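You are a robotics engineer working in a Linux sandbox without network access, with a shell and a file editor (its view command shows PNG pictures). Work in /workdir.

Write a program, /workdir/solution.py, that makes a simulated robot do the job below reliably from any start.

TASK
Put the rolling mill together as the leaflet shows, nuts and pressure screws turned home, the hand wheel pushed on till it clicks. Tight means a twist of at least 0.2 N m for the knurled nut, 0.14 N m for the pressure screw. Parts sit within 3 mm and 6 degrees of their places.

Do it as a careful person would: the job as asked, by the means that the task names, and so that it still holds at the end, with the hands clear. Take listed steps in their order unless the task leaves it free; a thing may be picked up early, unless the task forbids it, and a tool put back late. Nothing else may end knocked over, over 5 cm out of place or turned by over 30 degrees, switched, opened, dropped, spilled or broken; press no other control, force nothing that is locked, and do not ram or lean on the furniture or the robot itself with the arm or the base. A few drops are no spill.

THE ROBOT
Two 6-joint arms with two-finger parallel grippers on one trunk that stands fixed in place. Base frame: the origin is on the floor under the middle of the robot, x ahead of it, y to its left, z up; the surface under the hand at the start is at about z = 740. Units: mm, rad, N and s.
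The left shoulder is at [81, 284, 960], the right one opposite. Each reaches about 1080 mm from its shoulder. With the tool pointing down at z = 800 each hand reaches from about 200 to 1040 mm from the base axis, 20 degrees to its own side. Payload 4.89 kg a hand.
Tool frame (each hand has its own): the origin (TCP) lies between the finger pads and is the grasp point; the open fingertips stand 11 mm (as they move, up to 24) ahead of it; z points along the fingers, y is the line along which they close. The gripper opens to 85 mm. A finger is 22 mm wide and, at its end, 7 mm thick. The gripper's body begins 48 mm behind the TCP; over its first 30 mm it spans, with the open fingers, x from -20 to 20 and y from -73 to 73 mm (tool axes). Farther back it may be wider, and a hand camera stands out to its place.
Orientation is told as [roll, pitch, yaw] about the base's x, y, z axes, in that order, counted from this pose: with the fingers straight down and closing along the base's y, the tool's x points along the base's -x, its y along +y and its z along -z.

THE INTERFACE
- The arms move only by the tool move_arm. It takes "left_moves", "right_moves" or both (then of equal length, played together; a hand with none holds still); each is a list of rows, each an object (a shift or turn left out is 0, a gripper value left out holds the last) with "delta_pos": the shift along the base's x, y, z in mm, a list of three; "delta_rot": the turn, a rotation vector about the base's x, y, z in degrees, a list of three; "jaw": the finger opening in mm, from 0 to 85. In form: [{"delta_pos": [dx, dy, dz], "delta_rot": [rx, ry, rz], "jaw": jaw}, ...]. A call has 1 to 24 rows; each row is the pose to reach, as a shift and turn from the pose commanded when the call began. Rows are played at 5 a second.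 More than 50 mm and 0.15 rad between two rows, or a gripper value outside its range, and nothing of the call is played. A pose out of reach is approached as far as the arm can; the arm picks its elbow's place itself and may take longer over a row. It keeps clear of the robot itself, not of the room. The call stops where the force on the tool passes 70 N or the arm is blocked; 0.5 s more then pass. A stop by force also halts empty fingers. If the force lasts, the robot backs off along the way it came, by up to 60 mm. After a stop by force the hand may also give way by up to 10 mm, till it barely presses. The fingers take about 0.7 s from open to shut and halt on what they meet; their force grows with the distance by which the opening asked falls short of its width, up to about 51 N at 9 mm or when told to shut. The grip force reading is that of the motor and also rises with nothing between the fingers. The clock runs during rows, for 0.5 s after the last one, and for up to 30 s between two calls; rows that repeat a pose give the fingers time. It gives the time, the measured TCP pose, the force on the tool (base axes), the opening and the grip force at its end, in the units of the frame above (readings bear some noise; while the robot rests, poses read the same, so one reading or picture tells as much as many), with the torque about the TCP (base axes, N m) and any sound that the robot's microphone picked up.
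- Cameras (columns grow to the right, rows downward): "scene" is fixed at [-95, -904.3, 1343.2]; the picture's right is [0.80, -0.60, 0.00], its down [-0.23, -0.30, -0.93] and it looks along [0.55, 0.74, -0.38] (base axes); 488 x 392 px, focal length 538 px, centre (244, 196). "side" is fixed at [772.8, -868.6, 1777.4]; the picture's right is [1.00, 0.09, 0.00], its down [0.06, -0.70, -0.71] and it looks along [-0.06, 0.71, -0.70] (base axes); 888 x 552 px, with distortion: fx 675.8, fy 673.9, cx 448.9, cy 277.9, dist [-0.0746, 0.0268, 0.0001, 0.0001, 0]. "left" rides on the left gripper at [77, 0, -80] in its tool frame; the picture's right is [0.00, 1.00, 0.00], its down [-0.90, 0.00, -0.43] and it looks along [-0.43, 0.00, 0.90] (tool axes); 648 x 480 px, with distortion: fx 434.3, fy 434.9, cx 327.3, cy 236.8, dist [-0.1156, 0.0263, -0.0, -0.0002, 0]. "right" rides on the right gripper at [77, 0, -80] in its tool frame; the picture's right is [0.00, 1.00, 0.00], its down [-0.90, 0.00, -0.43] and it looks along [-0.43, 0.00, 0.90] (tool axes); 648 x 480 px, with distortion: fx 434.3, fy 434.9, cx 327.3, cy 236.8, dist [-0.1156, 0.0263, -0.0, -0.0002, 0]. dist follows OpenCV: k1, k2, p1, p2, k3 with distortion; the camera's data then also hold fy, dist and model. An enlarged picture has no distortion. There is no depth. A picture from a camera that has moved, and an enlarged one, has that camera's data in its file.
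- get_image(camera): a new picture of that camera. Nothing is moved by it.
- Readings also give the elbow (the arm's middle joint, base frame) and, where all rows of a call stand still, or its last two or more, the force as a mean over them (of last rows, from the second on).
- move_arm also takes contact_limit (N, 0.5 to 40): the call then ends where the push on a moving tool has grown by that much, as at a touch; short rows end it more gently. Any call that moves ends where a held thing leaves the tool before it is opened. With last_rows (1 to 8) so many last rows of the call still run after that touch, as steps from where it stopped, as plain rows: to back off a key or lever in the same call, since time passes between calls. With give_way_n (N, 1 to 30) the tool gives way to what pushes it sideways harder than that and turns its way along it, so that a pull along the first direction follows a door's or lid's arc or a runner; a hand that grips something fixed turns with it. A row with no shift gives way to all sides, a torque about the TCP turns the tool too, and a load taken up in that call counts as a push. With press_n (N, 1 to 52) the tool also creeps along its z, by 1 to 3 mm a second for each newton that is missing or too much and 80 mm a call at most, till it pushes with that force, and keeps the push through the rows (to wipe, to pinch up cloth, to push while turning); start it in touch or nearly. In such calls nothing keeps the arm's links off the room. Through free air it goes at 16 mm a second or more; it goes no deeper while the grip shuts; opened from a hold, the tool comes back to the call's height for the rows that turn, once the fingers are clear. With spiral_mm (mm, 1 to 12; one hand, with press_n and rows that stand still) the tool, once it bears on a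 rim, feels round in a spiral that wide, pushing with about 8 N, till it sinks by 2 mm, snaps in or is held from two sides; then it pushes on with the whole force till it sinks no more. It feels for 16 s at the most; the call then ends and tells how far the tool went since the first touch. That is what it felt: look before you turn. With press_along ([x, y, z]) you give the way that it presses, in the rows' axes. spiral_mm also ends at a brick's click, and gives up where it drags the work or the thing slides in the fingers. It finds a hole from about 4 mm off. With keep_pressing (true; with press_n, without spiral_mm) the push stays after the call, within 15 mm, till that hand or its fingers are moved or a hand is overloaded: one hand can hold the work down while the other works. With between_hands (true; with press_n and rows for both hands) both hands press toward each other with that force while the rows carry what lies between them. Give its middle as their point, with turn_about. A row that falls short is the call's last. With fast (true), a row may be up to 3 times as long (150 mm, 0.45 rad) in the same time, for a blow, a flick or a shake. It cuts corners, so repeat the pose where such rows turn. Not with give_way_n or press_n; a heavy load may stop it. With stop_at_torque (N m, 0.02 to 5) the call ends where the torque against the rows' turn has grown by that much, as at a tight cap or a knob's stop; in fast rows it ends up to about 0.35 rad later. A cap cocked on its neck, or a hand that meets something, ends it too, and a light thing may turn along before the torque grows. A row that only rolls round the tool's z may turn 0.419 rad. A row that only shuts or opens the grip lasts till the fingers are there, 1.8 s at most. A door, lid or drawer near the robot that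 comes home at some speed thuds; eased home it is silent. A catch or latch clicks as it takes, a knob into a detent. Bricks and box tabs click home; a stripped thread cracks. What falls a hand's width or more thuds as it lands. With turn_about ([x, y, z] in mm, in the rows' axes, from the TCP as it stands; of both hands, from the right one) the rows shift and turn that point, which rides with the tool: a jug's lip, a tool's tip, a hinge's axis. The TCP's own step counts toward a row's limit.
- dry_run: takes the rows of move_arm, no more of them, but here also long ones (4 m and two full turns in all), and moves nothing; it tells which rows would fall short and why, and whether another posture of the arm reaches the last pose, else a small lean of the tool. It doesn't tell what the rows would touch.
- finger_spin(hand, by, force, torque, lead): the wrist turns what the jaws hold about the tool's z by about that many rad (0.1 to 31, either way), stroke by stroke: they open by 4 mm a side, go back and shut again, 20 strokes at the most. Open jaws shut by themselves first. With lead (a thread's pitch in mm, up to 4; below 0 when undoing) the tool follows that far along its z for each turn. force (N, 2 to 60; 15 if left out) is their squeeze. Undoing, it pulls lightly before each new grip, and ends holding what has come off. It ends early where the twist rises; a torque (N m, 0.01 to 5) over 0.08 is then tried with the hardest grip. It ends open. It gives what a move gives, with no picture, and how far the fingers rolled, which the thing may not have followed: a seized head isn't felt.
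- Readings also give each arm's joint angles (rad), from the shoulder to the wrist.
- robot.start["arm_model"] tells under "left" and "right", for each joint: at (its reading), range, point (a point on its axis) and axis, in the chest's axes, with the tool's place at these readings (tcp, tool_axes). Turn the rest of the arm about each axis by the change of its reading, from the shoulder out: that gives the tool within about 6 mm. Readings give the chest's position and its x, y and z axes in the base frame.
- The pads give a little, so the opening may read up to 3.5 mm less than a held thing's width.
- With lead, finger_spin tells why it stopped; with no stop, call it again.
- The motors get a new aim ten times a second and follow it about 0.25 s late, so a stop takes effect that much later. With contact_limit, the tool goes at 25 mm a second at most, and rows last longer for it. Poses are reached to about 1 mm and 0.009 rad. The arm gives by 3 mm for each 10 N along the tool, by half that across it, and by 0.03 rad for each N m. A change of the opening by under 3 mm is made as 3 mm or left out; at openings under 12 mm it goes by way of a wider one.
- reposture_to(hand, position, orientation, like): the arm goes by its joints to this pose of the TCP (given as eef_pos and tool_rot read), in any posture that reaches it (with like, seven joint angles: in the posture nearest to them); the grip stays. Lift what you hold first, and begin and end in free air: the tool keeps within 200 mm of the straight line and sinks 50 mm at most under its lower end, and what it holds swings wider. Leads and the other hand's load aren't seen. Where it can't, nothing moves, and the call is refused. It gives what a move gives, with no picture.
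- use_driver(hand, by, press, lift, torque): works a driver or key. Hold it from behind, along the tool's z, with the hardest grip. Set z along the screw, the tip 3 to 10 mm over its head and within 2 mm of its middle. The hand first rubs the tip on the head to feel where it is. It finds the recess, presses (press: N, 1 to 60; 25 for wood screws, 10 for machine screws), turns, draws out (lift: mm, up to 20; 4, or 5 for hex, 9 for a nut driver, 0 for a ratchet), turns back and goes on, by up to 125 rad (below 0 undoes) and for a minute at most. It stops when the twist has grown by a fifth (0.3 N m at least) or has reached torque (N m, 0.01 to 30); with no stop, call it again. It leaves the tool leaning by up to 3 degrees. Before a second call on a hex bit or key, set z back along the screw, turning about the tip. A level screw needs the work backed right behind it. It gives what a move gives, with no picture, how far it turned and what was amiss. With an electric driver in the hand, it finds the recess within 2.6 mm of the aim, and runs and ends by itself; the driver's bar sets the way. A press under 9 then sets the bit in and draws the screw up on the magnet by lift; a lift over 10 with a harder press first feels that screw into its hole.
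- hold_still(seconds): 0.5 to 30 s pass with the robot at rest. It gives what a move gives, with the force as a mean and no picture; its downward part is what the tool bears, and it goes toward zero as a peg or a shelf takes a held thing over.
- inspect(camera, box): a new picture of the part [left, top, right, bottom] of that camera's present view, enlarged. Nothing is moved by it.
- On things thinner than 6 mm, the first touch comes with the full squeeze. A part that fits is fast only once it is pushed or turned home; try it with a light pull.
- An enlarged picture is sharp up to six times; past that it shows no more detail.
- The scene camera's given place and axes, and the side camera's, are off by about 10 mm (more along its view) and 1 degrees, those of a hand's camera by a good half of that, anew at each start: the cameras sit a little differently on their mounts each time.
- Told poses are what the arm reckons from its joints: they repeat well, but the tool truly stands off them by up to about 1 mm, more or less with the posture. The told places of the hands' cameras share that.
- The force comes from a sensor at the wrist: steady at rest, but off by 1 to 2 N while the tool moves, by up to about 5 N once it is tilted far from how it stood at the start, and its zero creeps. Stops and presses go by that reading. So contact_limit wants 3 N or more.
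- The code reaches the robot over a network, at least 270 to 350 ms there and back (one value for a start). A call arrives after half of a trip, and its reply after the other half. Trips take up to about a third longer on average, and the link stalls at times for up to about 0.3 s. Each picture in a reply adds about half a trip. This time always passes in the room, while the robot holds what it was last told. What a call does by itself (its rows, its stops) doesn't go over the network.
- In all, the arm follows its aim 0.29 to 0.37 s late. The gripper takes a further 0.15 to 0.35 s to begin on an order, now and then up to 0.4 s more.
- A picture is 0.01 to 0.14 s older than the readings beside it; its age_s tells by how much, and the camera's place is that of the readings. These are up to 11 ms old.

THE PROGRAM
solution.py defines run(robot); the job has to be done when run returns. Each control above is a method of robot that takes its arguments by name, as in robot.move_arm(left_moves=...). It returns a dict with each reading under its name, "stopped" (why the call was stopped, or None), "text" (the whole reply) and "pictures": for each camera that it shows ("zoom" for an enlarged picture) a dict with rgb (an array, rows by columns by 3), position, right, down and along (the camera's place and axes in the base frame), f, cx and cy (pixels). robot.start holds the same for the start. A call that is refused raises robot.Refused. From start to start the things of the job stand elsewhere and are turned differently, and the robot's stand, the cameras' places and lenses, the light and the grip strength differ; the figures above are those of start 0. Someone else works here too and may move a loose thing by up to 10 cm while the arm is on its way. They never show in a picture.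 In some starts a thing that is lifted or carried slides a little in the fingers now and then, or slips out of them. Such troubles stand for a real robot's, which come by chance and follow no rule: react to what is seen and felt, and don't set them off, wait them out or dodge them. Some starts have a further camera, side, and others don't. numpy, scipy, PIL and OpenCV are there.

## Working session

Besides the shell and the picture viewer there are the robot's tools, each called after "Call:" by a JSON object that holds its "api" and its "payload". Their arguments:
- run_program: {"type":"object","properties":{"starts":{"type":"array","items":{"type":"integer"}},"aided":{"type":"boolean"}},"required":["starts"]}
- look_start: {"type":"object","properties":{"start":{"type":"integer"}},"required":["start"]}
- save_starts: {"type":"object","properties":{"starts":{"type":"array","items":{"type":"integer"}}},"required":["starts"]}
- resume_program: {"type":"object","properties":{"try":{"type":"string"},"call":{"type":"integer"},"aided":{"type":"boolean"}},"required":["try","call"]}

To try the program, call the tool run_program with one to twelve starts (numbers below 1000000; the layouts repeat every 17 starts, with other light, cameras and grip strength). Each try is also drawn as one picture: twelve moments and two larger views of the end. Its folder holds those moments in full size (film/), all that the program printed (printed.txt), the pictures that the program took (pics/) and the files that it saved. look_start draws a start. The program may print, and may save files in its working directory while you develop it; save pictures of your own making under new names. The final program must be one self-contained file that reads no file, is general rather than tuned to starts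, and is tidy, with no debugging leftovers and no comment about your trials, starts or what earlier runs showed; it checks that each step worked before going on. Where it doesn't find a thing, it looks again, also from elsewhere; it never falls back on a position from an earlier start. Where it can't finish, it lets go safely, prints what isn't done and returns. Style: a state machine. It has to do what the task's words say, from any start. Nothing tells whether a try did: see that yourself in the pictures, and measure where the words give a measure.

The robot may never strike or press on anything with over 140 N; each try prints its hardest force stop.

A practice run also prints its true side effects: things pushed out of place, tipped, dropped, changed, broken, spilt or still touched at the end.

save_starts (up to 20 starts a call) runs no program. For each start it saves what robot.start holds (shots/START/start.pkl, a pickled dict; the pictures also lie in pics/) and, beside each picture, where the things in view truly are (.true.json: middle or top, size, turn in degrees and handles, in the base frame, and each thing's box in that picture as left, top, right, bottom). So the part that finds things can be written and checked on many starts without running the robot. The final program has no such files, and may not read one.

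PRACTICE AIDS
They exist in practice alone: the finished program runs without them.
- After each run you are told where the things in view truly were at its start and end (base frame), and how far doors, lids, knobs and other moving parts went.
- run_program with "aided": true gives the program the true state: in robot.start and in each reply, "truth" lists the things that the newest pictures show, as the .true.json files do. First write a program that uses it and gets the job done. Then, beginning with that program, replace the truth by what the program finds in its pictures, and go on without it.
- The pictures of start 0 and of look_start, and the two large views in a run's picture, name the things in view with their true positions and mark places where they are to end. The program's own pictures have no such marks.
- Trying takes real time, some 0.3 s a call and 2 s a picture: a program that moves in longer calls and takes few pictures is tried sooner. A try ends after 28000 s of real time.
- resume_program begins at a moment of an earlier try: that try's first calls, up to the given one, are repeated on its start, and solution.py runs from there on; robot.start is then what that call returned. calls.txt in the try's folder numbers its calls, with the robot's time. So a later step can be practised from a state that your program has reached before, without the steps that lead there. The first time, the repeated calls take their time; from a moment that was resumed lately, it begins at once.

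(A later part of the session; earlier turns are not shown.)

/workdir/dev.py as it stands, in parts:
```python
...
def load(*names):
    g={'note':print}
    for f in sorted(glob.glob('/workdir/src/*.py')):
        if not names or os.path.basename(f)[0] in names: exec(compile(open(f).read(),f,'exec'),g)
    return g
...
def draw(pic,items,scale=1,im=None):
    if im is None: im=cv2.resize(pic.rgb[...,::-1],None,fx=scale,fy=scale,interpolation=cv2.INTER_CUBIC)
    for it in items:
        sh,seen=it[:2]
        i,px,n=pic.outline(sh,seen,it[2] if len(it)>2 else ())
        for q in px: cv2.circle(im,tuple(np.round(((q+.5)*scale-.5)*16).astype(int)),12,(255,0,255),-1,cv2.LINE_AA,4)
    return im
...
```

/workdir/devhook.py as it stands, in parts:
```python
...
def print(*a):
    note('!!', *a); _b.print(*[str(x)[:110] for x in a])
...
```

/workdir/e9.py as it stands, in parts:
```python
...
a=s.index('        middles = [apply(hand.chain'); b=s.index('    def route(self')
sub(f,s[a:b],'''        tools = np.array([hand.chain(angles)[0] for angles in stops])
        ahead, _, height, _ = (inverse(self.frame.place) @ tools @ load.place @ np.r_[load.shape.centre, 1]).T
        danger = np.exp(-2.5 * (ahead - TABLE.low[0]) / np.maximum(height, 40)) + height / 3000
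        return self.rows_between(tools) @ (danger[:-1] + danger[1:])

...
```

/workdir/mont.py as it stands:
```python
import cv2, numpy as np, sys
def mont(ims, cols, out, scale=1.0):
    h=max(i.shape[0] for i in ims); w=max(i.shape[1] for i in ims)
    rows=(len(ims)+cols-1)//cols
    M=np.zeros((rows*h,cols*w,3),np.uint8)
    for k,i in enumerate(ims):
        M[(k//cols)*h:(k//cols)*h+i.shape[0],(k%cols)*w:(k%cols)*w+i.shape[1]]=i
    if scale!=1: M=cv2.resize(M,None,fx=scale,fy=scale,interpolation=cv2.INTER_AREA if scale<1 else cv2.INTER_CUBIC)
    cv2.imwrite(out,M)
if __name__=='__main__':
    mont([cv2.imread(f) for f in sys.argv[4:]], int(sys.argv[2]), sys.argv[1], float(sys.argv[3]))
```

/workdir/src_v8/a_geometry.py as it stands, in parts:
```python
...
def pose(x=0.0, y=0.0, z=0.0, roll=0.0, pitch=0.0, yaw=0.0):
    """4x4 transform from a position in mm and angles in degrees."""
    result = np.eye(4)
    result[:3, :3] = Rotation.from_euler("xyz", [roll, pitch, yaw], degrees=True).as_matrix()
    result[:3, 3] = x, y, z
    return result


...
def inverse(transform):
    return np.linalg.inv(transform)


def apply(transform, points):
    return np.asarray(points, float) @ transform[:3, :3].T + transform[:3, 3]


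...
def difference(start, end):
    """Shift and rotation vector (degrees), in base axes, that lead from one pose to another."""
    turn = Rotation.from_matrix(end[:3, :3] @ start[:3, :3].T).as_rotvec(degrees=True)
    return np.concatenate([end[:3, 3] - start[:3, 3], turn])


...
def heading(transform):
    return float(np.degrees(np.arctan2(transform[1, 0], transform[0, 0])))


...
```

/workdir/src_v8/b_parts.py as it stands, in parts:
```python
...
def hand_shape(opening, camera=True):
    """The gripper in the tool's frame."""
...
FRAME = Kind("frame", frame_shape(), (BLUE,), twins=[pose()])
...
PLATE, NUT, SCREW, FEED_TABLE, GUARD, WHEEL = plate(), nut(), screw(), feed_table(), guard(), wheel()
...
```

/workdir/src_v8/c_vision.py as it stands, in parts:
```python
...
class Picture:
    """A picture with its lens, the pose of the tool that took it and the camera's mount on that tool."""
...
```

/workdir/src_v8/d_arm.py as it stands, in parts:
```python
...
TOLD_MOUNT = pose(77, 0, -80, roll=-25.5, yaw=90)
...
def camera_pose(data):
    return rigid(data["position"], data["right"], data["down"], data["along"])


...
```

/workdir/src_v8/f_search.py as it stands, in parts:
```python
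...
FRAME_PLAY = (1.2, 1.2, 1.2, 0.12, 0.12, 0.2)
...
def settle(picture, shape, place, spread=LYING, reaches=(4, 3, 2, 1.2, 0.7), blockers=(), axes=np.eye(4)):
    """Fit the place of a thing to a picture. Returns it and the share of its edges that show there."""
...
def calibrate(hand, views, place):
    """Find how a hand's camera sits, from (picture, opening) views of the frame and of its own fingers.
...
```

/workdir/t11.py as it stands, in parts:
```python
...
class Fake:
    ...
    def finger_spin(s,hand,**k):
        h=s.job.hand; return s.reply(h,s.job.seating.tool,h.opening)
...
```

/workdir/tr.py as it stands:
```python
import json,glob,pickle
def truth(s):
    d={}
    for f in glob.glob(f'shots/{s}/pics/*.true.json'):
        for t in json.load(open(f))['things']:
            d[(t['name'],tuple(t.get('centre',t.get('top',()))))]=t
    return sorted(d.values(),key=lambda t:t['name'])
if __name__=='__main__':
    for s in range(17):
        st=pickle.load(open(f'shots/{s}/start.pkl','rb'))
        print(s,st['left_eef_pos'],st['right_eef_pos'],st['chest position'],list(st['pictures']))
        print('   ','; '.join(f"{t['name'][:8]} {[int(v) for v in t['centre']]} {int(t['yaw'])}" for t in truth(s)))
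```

View /workdir/view/b.png

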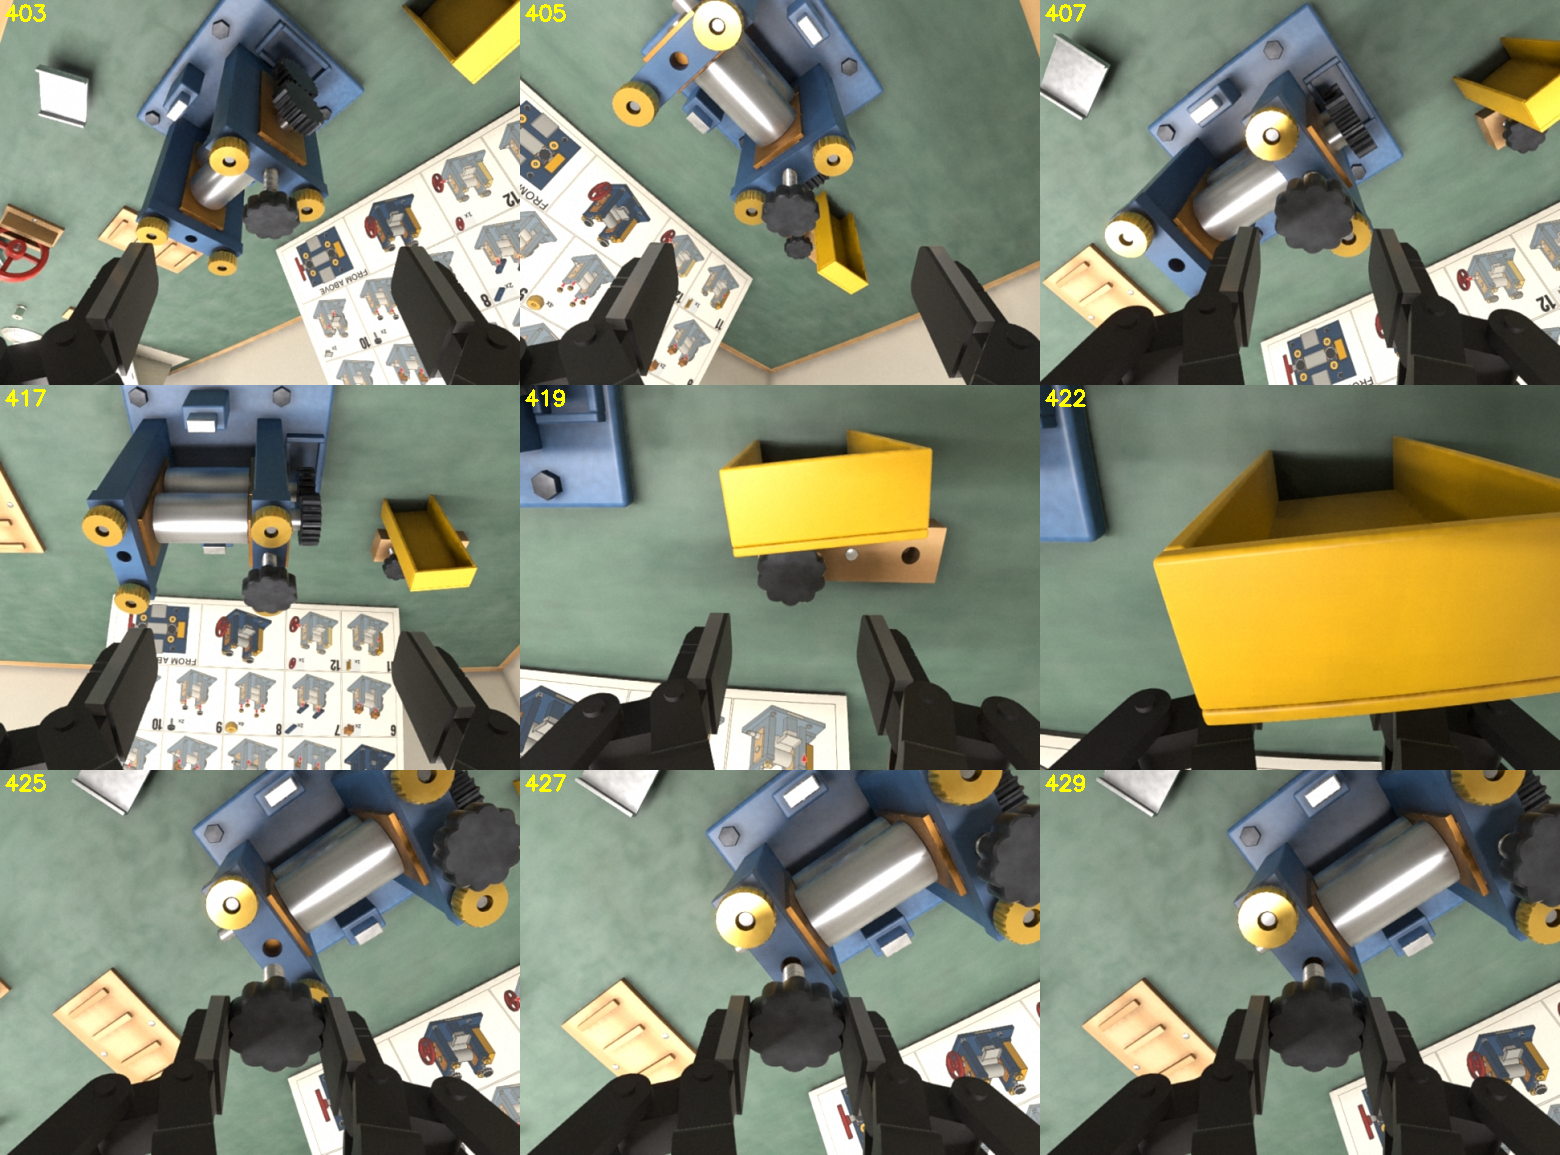

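View /workdir/view/a.png

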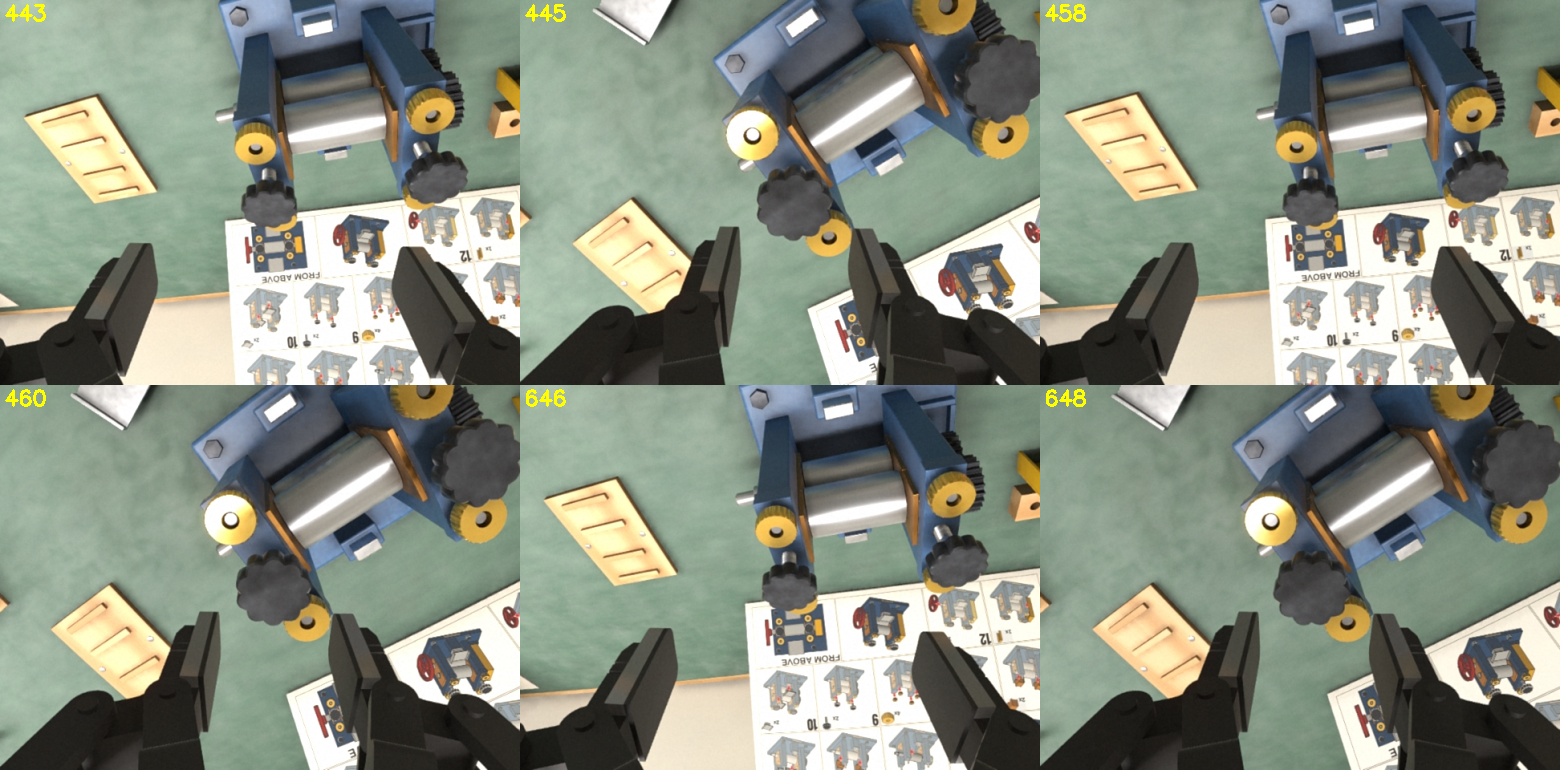

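```bash
cd /workdir && cat > x_screw.py <<'E'
import numpy as np
def show(tag, r):
    print('---', tag, r.get('stopped')); 
    t=r['text']
    print(' | '.join(l for l in t.splitlines() if not l.startswith('right_') and 'joint' not in l and 'elbow' not in l and 'chest' not in l)[:900])
def run(robot):
    show('start', robot.start)
    robot.get_image(camera='left')
    show('still', robot.hold_still(seconds=0.5))
    for i in range(3):
        show('spin', robot.finger_spin(hand='left', by=31, force=20, torque=0.21, lead=1.25))
        robot.get_image(camera='left')
E
cp x_screw.py solution.py; sed -n 1,3p runs/037_start318/calls.txt; grep -n "finger_spin" runs/037_start3*/calls.txt | awk -F: '{print $1}' | uniq -c; grep -h -B1 finger_spin runs/037_start318/calls.txt | head -50 | tr '\n' ';'
```

```text
1 0.2 s get_image
2 0.7 s get_image
3 3.1 s move_arm
     18 runs/037_start306/calls.txt
     20 runs/037_start307/calls.txt
     18 runs/037_start309/calls.txt
     18 runs/037_start310/calls.txt
     18 runs/037_start312/calls.txt
     20 runs/037_start317/calls.txt
     90 runs/037_start318/calls.txt
     18 runs/037_start319/calls.txt
     18 runs/037_start321/calls.txt
     20 runs/037_start322/calls.txt
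240 515.5 s move_arm;241 581.4 s finger_spin;242 644.9 s finger_spin;243 679.8 s finger_spin;--;258 706.4 s move_arm;259 773.5 s finger_spin;260 838.5 s finger_spin;261 874.3 s finger_spin;--;278 909.3 s move_arm;279 974.9 s finger_spin;280 1039.6 s finger_spin;281 1074.7 s finger_spin;--;323 1176.6 s move_arm;324 1242.6 s finger_spin;325 1307.7 s finger_spin;326 1344.2 s finger_spin;--;356 1396.9 s move_arm;357 1464.9 s finger_spin;358 1533.8 s finger_spin;359 1571.5 s finger_spin;--;376 1600.8 s move_arm;377 1668.1 s finger_spin;378 1733.5 s finger_spin;379 1799.4 s finger_spin;380 1865.1 s finger_spin;381 1931.1 s finger_spin;--;389 1948.1 s move_arm;390 2015.5 s finger_spin;391 2080.7 s finger_spin;392 2146.0 s finger_spin;393 2212.9 s finger_spin;394 2277.8 s finger_spin;--;402 2294.7 s move_arm;403 2362.7 s finger_spin;404 2429.6 s finger_spin;405 2495.9 s finger_spin;406 2561.2 s finger_spin;407 2627.4 s finger_spin;--;415 2643.5 s move_arm;416 2712.1 s finger_spin;417 2777.7 s finger_spin;418 2844.5 s finger_spin;
```

Call:
{"api": "resume_program", "payload": {"try": "037_start318", "call": 376}}

```text
start 318: the program ran to its end; ended at 1803 s after 8 calls; force stops 0; side effects: none; picture: runs/038_start318/film.png
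truly, at the start (base frame, mm): saddle bearing middle [425.0, 221.0, 750.0], turned -122.0 degrees; saddle bearing middle [437.0, 316.0, 750.0], turned -65.0 degrees; double bearing middle [750.0, 194.0, 760.0], turned -55.0 degrees; double bearing middle [797.0, 368.0, 760.0], turned -99.0 degrees; arch bearing middle [519.0, 191.0, 756.0], turned -83.0 degrees; arch bearing middle [542.0, 276.0, 756.0], turned -120.0 degrees; long roller middle [607.0, -240.0, 768.0], turned 0.0 degrees; short roller middle [693.0, -224.0, 768.0], turned -180.0 degrees; bridge plate middle [601.0, 500.0, 746.0], turned 170.0 degrees; bridge plate middle [501.0, 411.0, 746.0], turned -112.0 degrees; feed table middle [447.0, -42.0, 756.0], turned 110.0 degrees; feed table middle [436.0, -438.0, 756.0], turned -153.0 degrees; gear guard middle [653.0, 261.0, 799.0], turned -172.0 degrees; knurled nut middle [720.0, 88.0, 747.0], turned 27.0 degrees; knurled nut middle [406.0, 115.0, 747.0], turned -24.0 degrees; knurled nut middle [498.0, -151.0, 747.0], turned 116.0 degrees
truly, at the end (base frame, mm): saddle bearing middle [600.0, -2.0, 792.0], turned -90.0 degrees; saddle bearing middle [600.0, 102.0, 792.0], turned -90.0 degrees; double bearing middle [600.0, -2.0, 822.0], turned -90.0 degrees; double bearing middle [600.0, 102.0, 822.0], turned -90.0 degrees; arch bearing middle [600.0, -2.0, 859.0], turned -90.0 degrees; arch bearing middle [600.0, 102.0, 859.0], turned -90.0 degrees; long roller middle [600.0, 45.0, 802.0], turned 0.0 degrees; short roller middle [600.0, 60.0, 843.0], turned -180.0 degrees; bridge plate middle [600.0, -2.0, 883.0], turned -90.0 degrees; bridge plate middle [600.0, 102.0, 883.0], turned -90.0 degrees; feed table middle [447.0, -42.0, 756.0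], turned 110.0 degrees; feed table middle [436.0, -438.0, 756.0], turned -153.0 degrees; gear guard middle [653.0, 261.0, 799.0], turned -172.0 degrees; knurled nut middle [565.0, 102.0, 896.0], turned 130.0 degrees; knurled nut middle [565.0, -2.0, 896.0], turned 131.0 degrees; knurled nut middle [635.0, 102.0, 896.0], turned 102.0 degrees
--- start None
clock: 1600.8 | left_eef_pos: [600.2, -3.1, 935.1] | left_tool_rot: [0.0, -0.002, -0.63] | left_ft_force: [-0.3, 1.3, -0.5] | left_wrist_torque: [-0.14, -0.05, 0.04] | left_grip_width: 34.7 | left_gripper_force: 48.4
--- still None
clock: 1602.7 | left_eef_pos: [600.2, -3.1, 935.0] | left_tool_rot: [0.0, -0.002, -0.63] | left_ft_force: [0.1, 1.0, -0.9] | left_mean force: [0.0, 1.0, -0.81] | left_wrist_torque: [-0.14, -0.01, 0.03] | left_grip_width: 34.7 | left_gripper_force: 48.2
--- spin None
clock: 1669.9 | left_eef_pos: [599.5, -1.7, 936.6] | left_tool_rot: [0.0, -0.014, -3.087] | left_ft_force: [-0.6, 1.4, -0.1] | left_mean force: [-0.69, 1.44, 0.09] | left_wrist_torque: [-0.19, -0.11, 0.02] | left_grip_width: 51.5 | left_gripper_force: 0.0 | fingers rolled: 18.151 | strokes: 7
--- spin None
clock: 1735.7 | left_eef_pos: [599.5, -2.9, 937.5] | left_tool_rot: [-0.01, -0.004, -3.087] | left_ft_force: [-0.5, 0.8, 0.3] | left_mean force: [-0.61, 0.83, 0.2] | left_wrist_torque: [-0.12, -0.1, 0.02] | left_grip_width: 51.5 | left_gripper_force: 0.0 | fingers rolled: 15.708 | strokes: 6
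--- spin None
clock: 1802.3 | left_eef_pos: [599.9, -2.4, 939.0] | left_tool_rot: [-0.007, -0.004, -3.095] | left_ft_force: [-0.8, 1.5, -0.4] | left_mean force: [-1.01, 1.34, -0.39] | left_wrist_torque: [-0.22, -0.13, 0.03] | left_grip_width: 51.5 | left_gripper_force: 0.0 | fingers rolled: 15.708 | strokes: 6
```

```bash
cd /workdir && cp final_v8.py solution.py; grep -n -B14 -A4 "torque=0.21\|'torque': 0.21\|0.21" runs/036_start221/log.txt | grep -A40 -m1 -i "spin" | cut -c1-330 | head -30; echo; cat dev.py | head -60; ls runs/037_start318/pics | grep left.png | head -12 | tr '\n' ' '; cat runs/037_start318/pics/425_left.json
```

```text
import pickle,glob,os,sys
def load(*names):
    g={'note':print}
    for f in sorted(glob.glob('/workdir/src/*.py')):
        if not names or os.path.basename(f)[0] in names: exec(compile(open(f).read(),f,'exec'),g)
    return g
globals().update(load(*os.environ.get('MODS','')))
from mont import mont
def campose(p):
    T=np.eye(4); R=np.c_[p['right'],p['down'],p['along']]; u,_,v=np.linalg.svd(R); T[:3,:3]=u@v; T[:3,3]=p['position']; return T
def toolpose(st,h):
    return pose(*st[h+'_eef_pos'],*np.degrees(st[h+'_tool_rot']))@np.diag([-1.,1,-1,1])
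def told_mount(start,h):
    s=pickle.load(open(f'/workdir/shots/{start}/start.pkl','rb')); return inverse(toolpose(s,h))@campose(s['pictures'][h])
def P(run,name,mounts=None,start=0):
    d=pickle.load(open(glob.glob(f'/workdir/runs/{run}*/{name}.pkl')[0],'rb')); st=d['state']
    h='left' if np.linalg.norm(d['position']-st['left_eef_pos'])<130 else 'right'
    m=told_mount(start,h)
    p=Picture(d,campose(d)@inverse(m),m if mounts is None else mounts[h]); p.hand=h; p.width=st[h+'_grip_width']; p.name=name
    return p
def draw(pic,items,scale=1,im=None):
    if im is None: im=cv2.resize(pic.rgb[...,::-1],None,fx=scale,fy=scale,interpolation=cv2.INTER_CUBIC)
    for it in items:
        sh,seen=it[:2]
        i,px,n=pic.outline(sh,seen,it[2] if len(it)>2 else ())
        for q in px: cv2.circle(im,tuple(np.round(((q+.5)*scale-.5)*16).astype(int)),12,(255,0,255),-1,cv2.LINE_AA,4)
    return im
def fitdims(build,dims,free,pics,places,spread,reaches,blockers=lambda k:()):
    """joint fit of poses and dimensions"""
    dims=dict(dims); spread=np.r_[spread,[2.0]*len(free)]; n=len(spread)-len(free); x=np.zeros(n)
    for reach in reaches:
        sh=build(**dims); seen=places(x); nud=[places(x+.01*r) for r in np.eye(n)]
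        dP=[]
        for f in free:
            e=build(**{**dims,f:dims[f]+.01}).edges[sh.index]; dP.append(e[:,0]+sh.share[:,None]*(e[:,1]-e[:,0]))
        A=[];g=[];w=[];W=[];sup=[]
        for k,p in enumerate(pics):
            i,px,nm=p.outline(sh,seen[k],blockers(k)); pts=sh.points[i]
            if len(i)<5: sup.append(0); continue
            sc=p.focal[0]/np.median(apply(seen[k],pts)[:,2]); wd=max(reach*sc,1.5)
            o,c=p.edge_offsets(px,nm,wd)
            J=[((p.pixels(apply(q[k],pts))-px)*nm).sum(1) for q in nud]+[((p.pixels(apply(seen[k],q[i]))-px)*nm).sum(1) for q in dP]
            A.append(np.array(J).T*100*spread); g.append(o); w.append(c/(1+.5*wd)**2); W.append(np.full(len(i),wd)); sup.append(np.mean(c*(np.abs(o)<max(.5*sc,1.2))))
        A=np.vstack(A); g,w,W=map(np.concatenate,(g,w,W)); st=np.zeros(len(spread))
        for t in (1,.6,.4,.3):
            r=w/(1+((g-A@st)/(t*W))**2)**2; N=A.T@(A*r[:,None])+np.eye(len(st)); st=np.linalg.solve(N,A.T@(r*g)-np.r_[x,np.zeros(len(free))]/spread)
        st*=spread; x=x+st[:n]
        for f,d in zip(free,st[n:]): dims[f]+=d
    sd=np.sqrt(np.diag(np.linalg.inv(N)))*spread
    print('support',np.round(sup,2)); print(', '.join(f'{f}={dims[f]:.2f}({s:.2f})' for f,s in zip(free,sd[n:])))
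    return x,dims
np.set_printoptions(precision=2,suppress=True,linewidth=200)

def PP(f):
    d=pickle.load(open(f,'rb')); d['rgb']=cv2.imdecode(d['rgb'],1)
    tool=camera_pose(d)@inverse(d['told']); p=Picture(d,tool,d['mount'],[(hand_shape(round(max(d['opening'],0)),False),tool)]); p.side=d['side']; p.opening=d['opening']
    return p
from tr import truth
KINDS={k.name:k for k in PARTS}
def truepose(t):
000_left.png 001_left.png 020_left.png 023_left.png 025_left.png 028_left.png 030_left.png 033_left.png 036_left.png 038_left.png 041_left.png 043_left.png {"position": [537.4, 42.0, 1056.8], "right": [0.5887, 0.8084, -0.001], "down": [0.7294, -0.5307, 0.4316], "along": [0.3484, -0.2548, -0.9021], "f": 434.3, "cx": 327.3, "cy": 236.8, "fy": 434.9, "dist": [-0.1156, 0.0263, -0.0, -0.0002, 0], "model": "radial", "age_s": 0.128}
```

```bash
cd /workdir && cat src/c_vision.py | sed -n 60,330p
```

```text
    def bent(self, x, y, z):
        """Columns and rows of points whose coordinates in the camera's frame are given."""
        depth = np.maximum(z, 1.0)
        x, y = x / depth, y / depth
        square = np.minimum(x * x + y * y, 2.0)
        gain = 1 + square * (self.lens[0] + self.lens[1] * square)
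        return x * gain * self.focal[0] + self.centre[0], y * gain * self.focal[1] + self.centre[1]

    def pixels(self, points):
        return np.stack(self.bent(*points.T), 1)

    def project(self, points):
        return self.pixels(apply(inverse(self.camera), np.atleast_2d(points)))

    def rays(self, pixels):
        """Directions, in base axes, in which the pixels look."""
        bent = flat = (np.atleast_2d(pixels) - self.centre) / self.focal
        for _ in range(8):
            square = (flat ** 2).sum(1, keepdims=True)
            flat = bent / (1 + self.lens[0] * square + self.lens[1] * square ** 2)
        return unit(np.c_[flat, np.ones(len(flat))] @ self.camera[:3, :3].T)

    def on_level(self, pixels, level):
        """The points at a given height that the pixels show."""
        eye, rays = self.camera[:3, 3], self.rays(pixels)
        return eye + rays * (level - eye[2]) / np.minimum(rays[:, 2:], -0.05)

    def contains(self, pixels, margin=3):
        return ((pixels > margin) & (pixels < np.array(self.rgb.shape[1::-1]) - 1 - margin)).all(1)

    def silhouette(self, shape, place, margin=0):
        """The pixels that a shape covers, grown by a margin."""
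        mask = np.zeros(self.rgb.shape[:2], np.uint8)
        seen = inverse(self.camera) @ place
        for corners in shape.hulls:
            points = apply(seen, corners)
            points = points[points[:, 2] > 10]
            if len(points) > 2:
                hull = cv2.convexHull(np.round(np.clip(self.pixels(points), -3000, 3000) * 4).astype(np.int32))
                cv2.fillConvexPoly(mask, hull, 1, shift=2)
        return grown(mask, margin)

    def facing_edges(self, shape, seen):
        """Edge points that a shape, posed in the camera's frame, shows: their indices and normals in the picture."""
        index = shape.visible(inverse(seen)[:3, 3])
        points = apply(seen, shape.points[index])
        along = self.pixels(points + 0.5 * shape.tangents[index] @ seen[:3, :3].T) - self.pixels(points)
        keep = (points[:, 2] > 20) & (np.linalg.norm(along, axis=1) * points[:, 2] > 0.1 * self.focal[0])
        return index[keep], unit(along[keep])[:, ::-1] * (1, -1)

    def shows(self, points, blockers=()):
        """Which of the points, given in the camera's frame, lie in the picture and are not hidden."""
        keep = self.contains(self.pixels(points)) & (np.abs(points[:, :2]).max(1, initial=0) < 1.1 * points[:, 2])
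        for other, place in [*self.blockers, *blockers]:
            into = inverse(place) @ self.camera
            keep[keep] = ~other.hides(apply(into, points[keep]), into[:3, 3])
        return keep

    def outline(self, shape, seen, blockers=()):
        """The edge points of a shape that show in the picture: indices, pixels and normals."""
        index, normals = self.facing_edges(shape, seen)
        points = apply(seen, shape.points[index])
        keep = self.shows(points, blockers)
        return index[keep], self.pixels(points[keep]), normals[keep]

    def edge_offsets(self, pixels, normals, reach):
        """For each pixel, how far along its normal the likeliest edge lies, and how clear it is (0 to 1)."""
        steps = np.arange(-np.ceil(reach) - 1, np.ceil(reach) + 2)
        grid = (pixels[:, None] + steps[None, :, None] * normals[:, None]).astype(np.float32)
        gx, gy = (cv2.remap(slope, grid[..., 0], grid[..., 1], cv2.INTER_LINEAR) for slope in self.slopes)
        nx, ny = normals[:, 0, None, None], normals[:, 1, None, None]
        across = np.sqrt(((gx * nx + gy * ny) ** 2).mean(2))
        along = np.sqrt(((gy * nx - gx * ny) ** 2).mean(2))
        before, here, after = across[:, :-2], across[:, 1:-1], across[:, 2:]
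        peak = (here >= before) & (here > after) & (here > 1.8 * along[:, 1:-1])
        offsets = steps[1:-1] + 0.5 * (after - before) / np.maximum(2 * here - before - after, 1e-6) * peak
        clarity = peak * here ** 2 / (here ** 2 + EDGE_CONTRAST ** 2)
        best = np.argmax(clarity * here ** 0.25 * np.exp(-1.5 * (offsets / reach) ** 2), 1)
        rows = np.arange(len(best))
        return offsets[rows, best], clarity[rows, best]


def grown(mask, margin):
    kernel = cv2.getStructuringElement(cv2.MORPH_ELLIPSE, (2 * abs(margin) + 1,) * 2)
    return (cv2.dilate if margin > 0 else cv2.erode)(mask.astype(np.uint8), kernel) > 0


def fit_edges(sights, places, spread, reaches):
    """Adjust parameters till the edges of shapes lie on the edges in pictures.

    sights: (picture, shape, blockers) triples; places(x): each shape's pose in its camera's frame;
    spread: prior deviation of each parameter; reaches: search range in mm for each round.
    Returns the parameters, the share of each sight's edges that was found, and the covariance.
    """
    spread = np.asarray(spread, float)
    x = np.zeros(len(spread))
    normal, support = np.eye(len(x)), []
    for reach in reaches:
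        seen = places(x)
        nudged = [places(x + 0.01 * row) for row in np.eye(len(x))]
        rows, gaps, weights, widths, support = [], [], [], [], []
        for k, (picture, shape, blockers) in enumerate(sights):
            index, pixels, normals = picture.outline(shape, seen[k], blockers)
            if len(index) < 8:
                support.append(0.0)
                continue
            points = shape.points[index]
            scale = picture.focal[0] / np.median(apply(seen[k], points)[:, 2])
            width = max(reach * scale, 1.5)
            offsets, clarity = picture.edge_offsets(pixels, normals, width)
            slopes = [((picture.pixels(apply(place[k], points)) - pixels) * normals).sum(1) for place in nudged]
            rows.append(np.array(slopes).T * 100 * spread)
            gaps.append(offsets)
            weights.append(clarity / (1.0 + 0.5 * width) ** 2)
            widths.append(np.full(len(index), width))
            support.append(float(np.mean(clarity * (np.abs(offsets) < max(0.5 * scale, 1.2)))))
        if not rows:
            break
        rows, gaps, weights, widths = np.vstack(rows), *map(np.concatenate, (gaps, weights, widths))
        step = np.zeros(len(x))
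        for tolerance in (1.0, 0.6, 0.4, 0.3):
            robust = weights / (1 + ((gaps - rows @ step) / (tolerance * widths)) ** 2) ** 2
            normal = rows.T @ (rows * robust[:, None]) + np.eye(len(x))
            step = np.linalg.solve(normal, rows.T @ (robust * gaps) - x / spread)
        x = x + step * spread
    return x, support, np.linalg.inv(normal) * np.outer(spread, spread)
```

```bash
cd /workdir && sed -n 330,420p src/c_vision.py; grep -n "spin" runs/036_start221/log.txt | tail -8 | cut -c1-400
```

```text
(no output)
```

```bash
cd /workdir && wc -l src/*; grep -n -A22 "^def settle\|^def calibrate\|^def best_shift" src/c_vision.py src/f_search.py | cut -d- -f3- | cut -c1-140; ls runs/036_start221 | head; tail -150 runs/036_start221/log.txt | head -5 | cut -c1-300; cat devhook.py
```

```text
   224 src/a_geometry.py
   337 src/b_parts.py
   186 src/c_vision.py
   174 src/d_arm.py
   242 src/e_bench.py
   342 src/f_search.py
   279 src/g_plan.py
   190 src/h_crew.py
   461 src/z_job.py
  2435 total
src/f_search.py:15:def best_shift(picture, shape, place, shifts, painted=None, blockers=None):
    """Of many shifts of a shape, the one with most of its edges (and its colour) in the picture: score and place."""
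    into = inverse(picture.camera)
    if blockers is None:
        index, normals = picture.facing_edges(shape, into @ place)
    else:
        index, _, normals = picture.outline(shape, into @ place, blockers)
    if len(index) < 12:
        return 0.0, place
    count = 90
    chosen = np.linspace(0, len(index) - 1, count).astype(int)
    bins = np.round(np.arctan2(*normals[chosen].T[::-1]) / np.pi * DIRECTIONS).astype(int) % DIRECTIONS
    points = apply(into @ place, np.vstack([shape.points[index[chosen]], shape.core[:30]])).astype(np.float32)
    x, y = picture.bent(*(points.T[:, None] + (into[:3, :3] @ shifts.T).astype(np.float32)[:, :, None]))
    rows, columns = picture.rgb.shape[:2]
    inside = (x > 0) & (x < columns - 1) & (y > 0) & (y < rows - 1)
    at = ((y + 0.5).astype(np.int32) * columns + (x + 0.5).astype(np.int32)) * inside
    scores = (picture.edge_maps.take(at[:, :count] + bins * rows * columns) * inside[:, :count]).mean(1)
    if painted is not None:
        scores *= (painted.take(at[:, count:]) * inside[:, count:]).mean(1)
    best = np.argmax(scores)
    return scores[best], shifted(place, shifts[best])


src/f_search.py:77:def settle(picture, shape, place, spread=LYING, reaches=(4, 3, 2, 1.2, 0.7), blockers=(), axes=np.eye(4)):
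    """Fit the place of a thing to a picture. Returns it and the share of its edges that show there."""
    pivot = axes.copy()
    pivot[:3, 3] = apply(place, shape.centre)
    camera, local = inverse(picture.camera) @ pivot, inverse(pivot) @ place
    x, support, _ = fit_edges([(picture, shape, blockers)], lambda x: [camera @ twist(x) @ local], spread, reaches)
    return pivot @ twist(x) @ local, support[0]


# The score above which a thing is beyond doubt.
CLEAR = 0.64


class Sighting:
    """Judges guesses at what a picture shows, given the things that are already accounted for."""

    def __init__(self, picture, level, things=(), backdrop=None):
        self.picture, self.level = picture, level
        self.backdrop = masked(picture, picture.blockers, 3) | (False if backdrop is None else backdrop)
        self.masks = {}
        for thing in things:
            self.account_for(thing)


src/f_search.py:299:def calibrate(hand, views, place):
    """Find how a hand's camera sits, from (picture, opening) views of the frame and of its own fingers.

    Returns the mount, the frame's place, and the share of the frame's edges that fit.
    """
    pictures = [picture for picture, _ in views]
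    sightings = []
    for picture in pictures:
        near = best_shift(picture, FRAME.shape, place, grid(X, Y, 26, 2), blockers=())[1]
        sightings.append(inverse(picture.camera) @ settle(picture, FRAME.shape, near, UNSURE, (6, 5, 4, 3, 2, 1))[0])

    def standing(x):
        return moved(place, np.r_[x[:3], 0, 0, x[3]])

    def disagreement(x):
        gaps = [difference(picture.camera @ twist(x[4:]) @ seen, standing(x)) * (1, 1, 0.5, 4, 4, 4)
                for picture, seen in zip(pictures, sightings)]
        return np.concatenate([*gaps, x / (50, 50, 10, 20, 8, 8, 8, 1, 1, 1)])

    x = least_squares(disagreement, np.zeros(10), loss="soft_l1").x
    place, rough = standing(x), hand.mount @ twist(x[4:])

    def mounted(x):
calls.txt
film
film.png
log.txt
p000.pkl
p001.pkl
p002.pkl
p003.pkl
p004.pkl
p005.pkl
  #345 t=1752 move l10 contact=5.0 -> [777.1  48.5 856.2] F[-0.3  0.8 -1.8] w56.0 g50.7 
  [p113 left]
hold 0.77 [-0.09 -0.03 -0.03 -0.12 -0.17 -0.24]
error [-0.13  0.39  0.37  0.14 -0.23 -0.25]
== insert step 16 feed table cpu 62


# ---- development only
import pickle as _pk, time as _time, builtins as _b, base64 as _b64, zlib as _zl, traceback as _tb
np.set_printoptions(precision=2, suppress=True, linewidth=200)
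_count = itertools.count()
_calls = [0]; _clock = [0.0]
RESUME = None; STOP_AT = 99; EXTRA = None; STEPS = None; HOOK = None
def note(*a, **k):
    with open('log.txt', 'a') as f: _b.print(*[round(float(x), 2) if isinstance(x, (float, np.floating)) else x for x in a], file=f)
def print(*a):
    note('!!', *a); _b.print(*[str(x)[:110] for x in a])
_picture = Hand.picture
def _saving(self, data):
    n = next(_count)
    d = dict(data, rgb=cv2.imencode('.png', np.asarray(data['rgb']))[1], side=self.side, told=TOLD_MOUNT, mount=self.mount, opening=self.opening,
             state=_dump(_job[0]) if _job and _job[0].bench else None)
    _pk.dump(d, open(f'p{n:03d}.pkl', 'wb'))
    note(f'  [p{n:03d} {self.side}]')
    return _picture(self, data)
Hand.picture = _saving
_job = []
class _Robot:
    def __init__(self, robot): self._r = robot; self.start = robot.start; self.Refused = robot.Refused
    def __getattr__(self, name):
        def call(**k):
            _calls[0] += 1
            try: r = getattr(self._r, name)(**k)
            except self.Refused as e: note(f'  #{_calls[0]} {name} REFUSED {e}'); raise
            if name not in ('get_image', 'inspect', 'dry_run'):
                side = k.get('hand') or ('left' if 'left_moves' in k else 'right'); rows = k.get(side + '_moves', ())
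                o = ' '.join(f'{a[:7]}={np.round(b, 2)}' for a, b in k.items() if 'moves' not in a and a != 'hand')
                jaw = [round(x['jaw']) for x in rows if 'jaw' in x]; _clock[0] = r.get('clock', 0)
                snd = [l for l in r['text'].splitlines() if any(w in l.lower() for w in ('sound', 'heard', 'click', 'thud', 'crack', 'leant', 'hardest'))]
                note(f"  #{_calls[0]} t={_clock[0]:.0f} {name[:4]} {side[0]}{len(rows)} {jaw or ''}{o} -> {np.array(r[side+'_eef_pos'])} F{np.array(r[side+'_ft_force'])} w{r[side+'_grip_width']} g{r[side+'_gripper_force']}",
                      ('STOP ' + r['stopped'][:90]) if r['stopped'] else '', *snd)
                if name != 'move_arm' or 'spiral_mm' in k: note('     TEXT', ' | '.join(l for l in r['text'].splitlines() if not l.startswith(('left', 'right', 'chest', 'clock'))), 'torque', r[side + '_wrist_torque'])
            return r
        return call
_KINDS = {k.name: k for k in [FRAME, LEAFLET, *HOLDERS, *PARTS]}
def _dump(job):
    th = job.bench.things; L = _LEAF[0]
    return dict(things=[(t.kind.name, t.place, t.loose, t.score) for t in th], done=[(L.index(s), th.index(t)) for s, t in job.done.items() if t in th], calls=_calls[0],
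                held=job.hold and job.plan and (job.plan.thing.kind.name, job.hold.place), step=job.step and L.index(job.step),
                mounts=[((h.bias, h.looks), h.mount, h.aim) for h in job.hands], start=_START[0])
_START = [None]; _LEAF = [None]
_advance = Job.advance
def _logged(self, state):
    if state.__name__ == 'next_step':
        _pk.dump(_dump(self), open(f'state{len(self.done):02d}_{_calls[0]}.pkl', 'wb'))
        if len(self.done) >= STOP_AT: return None
    else: note(f'== {state.__name__} step {len(self.done)} {self.name if self.step else ""} cpu {_time.process_time():.0f}')
    if HOOK: HOOK(self, state)
    new = _advance(self, state)
    if new and new.__name__ == 'approach':
        p = self.plan; note('plan', p.hand.side, p.thing.kind.name, p.thing.centre, 'tilt', angle_between(p.pick.tool[:3, 2], -Z), 'skew', p.pick.skew, 'w', p.grip.width, 'goal', p.goal and p.goal.rest[:3, 3])
    return new
Job.advance = _logged
_real_run = run
_init = Job.__init__
def _init2(self, robot):
    _init(self, robot); _job.append(self); _LEAF[0] = self.steps
    if STEPS: self.steps = [self.steps[i] for i in STEPS] + [s for i, s in enumerate(self.steps) if i not in STEPS]
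Job.__init__ = _init2
def run(robot):
    try: _dev_run(_Robot(robot))
    except Exception: note(_tb.format_exc()); raise
def _dev_run(robot):
    if RESUME is None:
        s = robot.start; _START[0] = {'arm_model': s['arm_model'], 'chest position': s['chest position']}
        return _real_run(robot)
    d = _pk.loads(_zl.decompress(_b64.b64decode(RESUME))); _START[0] = d['start']; _calls[0] = d['calls']
    now = robot._r.hold_still(seconds=0.5); _calls[0] += 1
    robot.start = {**now, **d['start']}
    job = Job(robot)
    for h, (told, mount, aim) in zip(job.hands, d['mounts']): (h.bias, h.looks), h.mount, h.aim = told, mount, aim; h.read(now)
    things = [Thing(_KINDS[n], p, l, s) for n, p, l, s in d['things']]
    job.bench = Bench(things[0].place, job.hands); job.bench.frame, job.bench.leaflet = things[:2]; job.bench.things = things
    job.crew = Crew(job.hands, job.bench); job.done = {_LEAF[0][s]: things[i] for s, i in d['done']}
    if EXTRA: return EXTRA(job)
    job.run(job.next_step)
```

```bash
cd /workdir && export OMP_NUM_THREADS=1 OPENBLAS_NUM_THREADS=1; awk '/== approach step 15/{f=1} f{print} /== choose step 16/{if(f)exit}' runs/036_start221/log.txt | cut -c1-220
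cat > t30.py <<'E'
from dev import *
import json,types
R='runs/037_start318/pics/'
def pic(n,mount,opening):
    d=json.load(open(R+f'{n:03d}_left.json')); d['rgb']=cv2.imread(R+f'{n:03d}_left.png')[...,::-1]
    tool=camera_pose(d)@inverse(TOLD_MOUNT)
    return Picture(d,tool,mount,[(hand_shape(round(opening),False),tool)])
if __name__=='__main__':
    hand=types.SimpleNamespace(mount=TOLD_MOUNT)
    views=[(pic(n,TOLD_MOUNT,o),o) for n,o in zip((20,23,25,28),(85,55,28,45))]
    mount,place,sup=calibrate(hand,views,pose(600,50,740))
    print(difference(TOLD_MOUNT,mount),place[:3,3],heading(place),sup)
    pickle.dump((mount,place),open('view/m318.pkl','wb'))
E
python3 t30.py; ls runs/037_start318/pics | grep png | head -24 | tr '\n' ' '
```

```text
== approach step 15 pressure screw cpu 56
  #315 t=1513 move l10 [48] -> [808.4 252.8 863.5] F[-0.4  0.  -0.3] w48.4 g0.0 
  [p103 left]
seen 0.61 [-2.78 -0.44 -0.02 -0.   -0.    0.37]
== grasp step 15 pressure screw cpu 56
  #317 t=1517 move l7 contact=5.0 -> [805.  253.1 803.5] F[ 0.1  0.8 -0.2] w48.4 g0.0 
  #318 t=1520 move l1 [0] -> [805.  253.1 803.5] F[-0.1  0.9 -0.1] w34.8 g50.0 
  [p104 left]
held 0.72 [ 0.07  0.26  0.09 -0.   -0.01 -0.07] [-0.38 -0.01  0.02  0.02 -0.55  0.08]
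  #320 t=1522 move l3  -> [805.8 253.  842.9] F[ 0.   0.5 -1.4] w34.8 g49.8 
== carry step 15 pressure screw cpu 56
  #321 t=1527 move l19  -> [699.9  -3.3 977.9] F[-0.4  0.5 -1.2] w34.8 g49.7 
== align step 15 pressure screw cpu 57
  [p105 left]
hold 0.67 [ 0.64  0.33 -0.12 -0.4   0.93 -0.34]
error [-0.19 -0.29 -0.09 -0.88 -0.49 -0.45]
  #323 t=1529 move l1 contact=5.0 -> [699.2  -2.7 977.4] F[ 0.1  0.8 -1.1] w34.8 g49.9 
  [p106 left]
hold 0.64 [0.11 0.01 0.04 0.01 0.28 0.03]
error [-0.3   0.16 -0.21  0.02  0.2  -0.13]
  #325 t=1532 move l3 contact=5.0 -> [699.6  -2.2 954.6] F[-0.2  0.4 -0.8] w34.8 g49.6 
  [p107 left]
hold 0.66 [ 0.37 -0.05 -0.04 -0.    0.51 -0.23]
error [-0.44 -0.44 -0.17  0.03  0.22 -0.1 ]
  #327 t=1534 move l1 contact=5.0 -> [699.5  -2.1 954.7] F[-0.3  0.4 -0.7] w34.8 g50.4 
  [p108 left]
hold 0.66 [ 0.33 -0.06 -0.05  0.04  0.41 -0.12]
error [-0.37 -0.43 -0.25  0.02  0.21 -0.12]
== insert step 15 pressure screw cpu 58
  #329 t=1536 move l4 contact=7.0 -> [699.6  -2.6 944.9] F[-0.1  1.   1.6] w34.8 g49.7 STOP stopped in row 4 (left hand): the force on the tool changed by as much as was asked; the c
short 7.47
== screw_home step 15 pressure screw cpu 58
  #330 t=1597 fing l0 by=31 force=20 torque=0.21 lead=1.25 -> [700.3  -2.9 941.4] F[-0.6  0.6 -0.2] w51.6 g0.1 
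     TEXT fingers rolled: 15.01 | strokes: 6 torque [-0.09, -0.09, 0.02]
  #331 t=1668 fing l0 by=31 force=20 torque=0.21 lead=1.25 -> [700.8  -2.7 937.2] F[-0.3  0.4 -0.4] w51.6 g0.1 
     TEXT fingers rolled: 15.708 | strokes: 6 torque [-0.05, -0.04, 0.01]
  #332 t=1720 fing l0 by=31 force=20 torque=0.21 lead=1.25 -> [699.7  -2.7 935.9] F[-0.8  0.6 -0.6] w51.6 g0.0 STOP the twist at the wrist rose to the torque asked for
     TEXT fingers rolled: 6.615 | strokes: 5 | stopped: the twist at the wrist rose to the torque asked for torque [-0.08, -0.12, 0.02]
short -1.53
== release step 15 pressure screw cpu 58
  #333 t=1721 move l1 [42] -> [699.7  -2.7 935.9] F[-0.8  0.4 -0.7] w42.4 g0.1 
  #334 t=1723 move l2  -> [699.5  -2.7 976.3] F[-0.3  0.8 -0.5] w42.4 g0.1 
== verify step 15 pressure screw cpu 58
  #335 t=1725 move l7 [85] -> [ 634.6   -2.7 1013.6] F[-0.2  0.  -0.3] w85.2 g0.1 
  [p109 left]
seat 0.7 -0.32
== choose step 16 feed table cpu 58
[-1.94 -5.86 -6.58  0.06  0.37 -0.9 ] [599.52  48.77 739.23] -0.08406087325012779 0.7116993898540859
000_left.png 000_right.png 000_scene.png 000_side.png 001_left.png 002_right.png 006_right.png 008_right.png 011_right.png 013_right.png 016_right.png 020_left.png 023_left.png 025_left.png 028_left.png 030_left.png 033_left.png 036_left.png 038_left.png 041_left.png 043_left.png 046_left.png 050_right.png 053_right.png 
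```

```bash
cd /workdir && export OMP_NUM_THREADS=1 OPENBLAS_NUM_THREADS=1; cat > t31.py <<'E'
from t30 import *
mount,frame=pickle.load(open('view/m318.pkl','rb'))
nominal=inverse(SCREW.grips[0].tool)
print('nominal',nominal[:3,3])
ims=[]
for n in (387,390,392,394,396,422,425,427,429):
    p=pic(n,mount,35)
    best=[]
    for yaw in (0,12,24):
      for dz in range(-14,15,4):
        pl,s=settle(p,SCREW.shape,p.tool@pose(z=dz)@nominal@pose(yaw=yaw),(3,.5,3,1,5,4),(3,2,1.2,.7,.5),(),p.tool)
        best.append((s,pl))
    s,pl=max(best,key=lambda a:a[0])
    print(n,p.tool[:3,3],'support',round(s,2),'in tool vs nominal',difference(nominal,inverse(p.tool)@pl),'tip',pl[:3,3])
    im=draw(p,[(SCREW.shape,inverse(p.camera)@pl)],2)[400:960,350:950]; ims.append(np.ascontiguousarray(im))
mont(ims,5,'view/a.png',.5)
for n,y in ((403,52),(405,52),(407,52),(417,52),(443,-52),(445,-52),(458,-52),(460,-52),(474,-52),(646,-52),(648,-52)):
    p=pic(n,mount,85 if n in(403,405,417,443,458,474,646) else 42)
    f,fs=settle(p,FRAME.shape,frame,FRAME_PLAY,(2.5,1.5,1,.7))
    best=[]
    for yaw in (0,12,24):
      for dz in range(-12,15,3):
        pl,s=settle(p,SCREW.shape,f@pose(0,y,137.9+dz,yaw=yaw),(1,1,3,3,3,8),(3,2,1.2,.7,.5))
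        best.append((s,pl))
    s,pl=max(best,key=lambda a:a[0])
    print(n,round(fs,2),round(s,2),(inverse(f)@pl)[:3,3],'knob',apply(inverse(f)@pl,43*Z),pl[:3,2])
E
python3 t31.py
```

```text
nominal [-0.    0.   59.58]
387 [705.41 324.3  802.1 ] support 0.62 in tool vs nominal [ 0.46  0.03 -0.09  0.08 -0.23  0.56] tip [705.19 324.26 742.61]
390 [600.51 100.67 976.14] support 0.64 in tool vs nominal [ 0.21 -0.01  0.34  0.1  -0.13  0.5 ] tip [600.37 100.64 916.22]
392 [600.44 100.64 954.03] support 0.67 in tool vs nominal [ 0.94  0.16 -0.1  -0.07  0.43  0.77] tip [599.81 101.2  894.54]
394 [600.24 100.53 953.68] support 0.65 in tool vs nominal [ 1.01  0.21 -0.12 -0.11  0.51  0.94] tip [600.47 100.66 894.22]
396 [599.65  99.75 953.29] support 0.67 in tool vs nominal [ 1.09  0.21 -0.32 -0.12  0.42  0.63] tip [599.83  99.92 894.02]
422 [704.89 252.25 802.79] support 0.09 in tool vs nominal [ -0.69  -0.02 -14.83   0.09  -0.27 -24.05] tip [705.63 252.13 758.04]
425 [599.68  -3.45 976.89] support 0.7 in tool vs nominal [-0.07  0.34  0.61 -0.32  0.01 -0.26] tip [599.96  -3.31 916.7 ]
427 [599.75  -2.87 954.28] support 0.71 in tool vs nominal [ 0.51  0.17  0.21 -0.06  0.43  0.49] tip [599.44  -2.53 894.49]
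429 [599.26  -3.82 954.02] support 0.72 in tool vs nominal [ 0.36  0.2   0.43 -0.13  0.43  0.21] tip [599.12  -3.56 894.  ]
403 0.42 0.68 [  0.43  52.28 145.33] knob [  0.56  52.13 188.33] [ 0. -0.  1.]
405 0.34 0.65 [ -0.36  52.31 145.41] knob [  0.28  51.81 188.41] [ 0.02 -0.01  1.  ]
407 0.34 0.69 [  0.31  51.64 144.01] knob [  0.36  51.6  187.01] [ 0. -0.  1.]
417 0.35 0.69 [ -0.28  52.08 136.99] knob [  0.11  51.85 179.99] [ 0.01 -0.01  1.  ]
443 0.43 0.65 [  0.06 -52.15 136.05] knob [  0.14 -52.19 179.05] [ 0. -0.  1.]
445 0.36 0.71 [ -0.88 -51.28 134.78] knob [  0.47 -52.43 177.75] [ 0.03 -0.03  1.  ]
458 0.43 0.59 [  0.34 -52.16 136.16] knob [  0.53 -51.86 179.16] [0.   0.01 1.  ]
460 0.36 0.69 [  0.42 -52.56 135.17] knob [  0.23 -51.59 178.16] [-0.    0.02  1.  ]
474 0.44 0.6 [  0.08 -52.24 136.34] knob [  0.27 -52.6  179.34] [ 0.   -0.01  1.  ]
646 0.44 0.61 [  0.   -52.16 136.16] knob [ -0.28 -52.53 179.15] [-0.01 -0.01  1.  ]
648 0.36 0.68 [ -0.74 -51.12 134.67] knob [  0.22 -52.72 177.63] [ 0.02 -0.04  1.  ]
```

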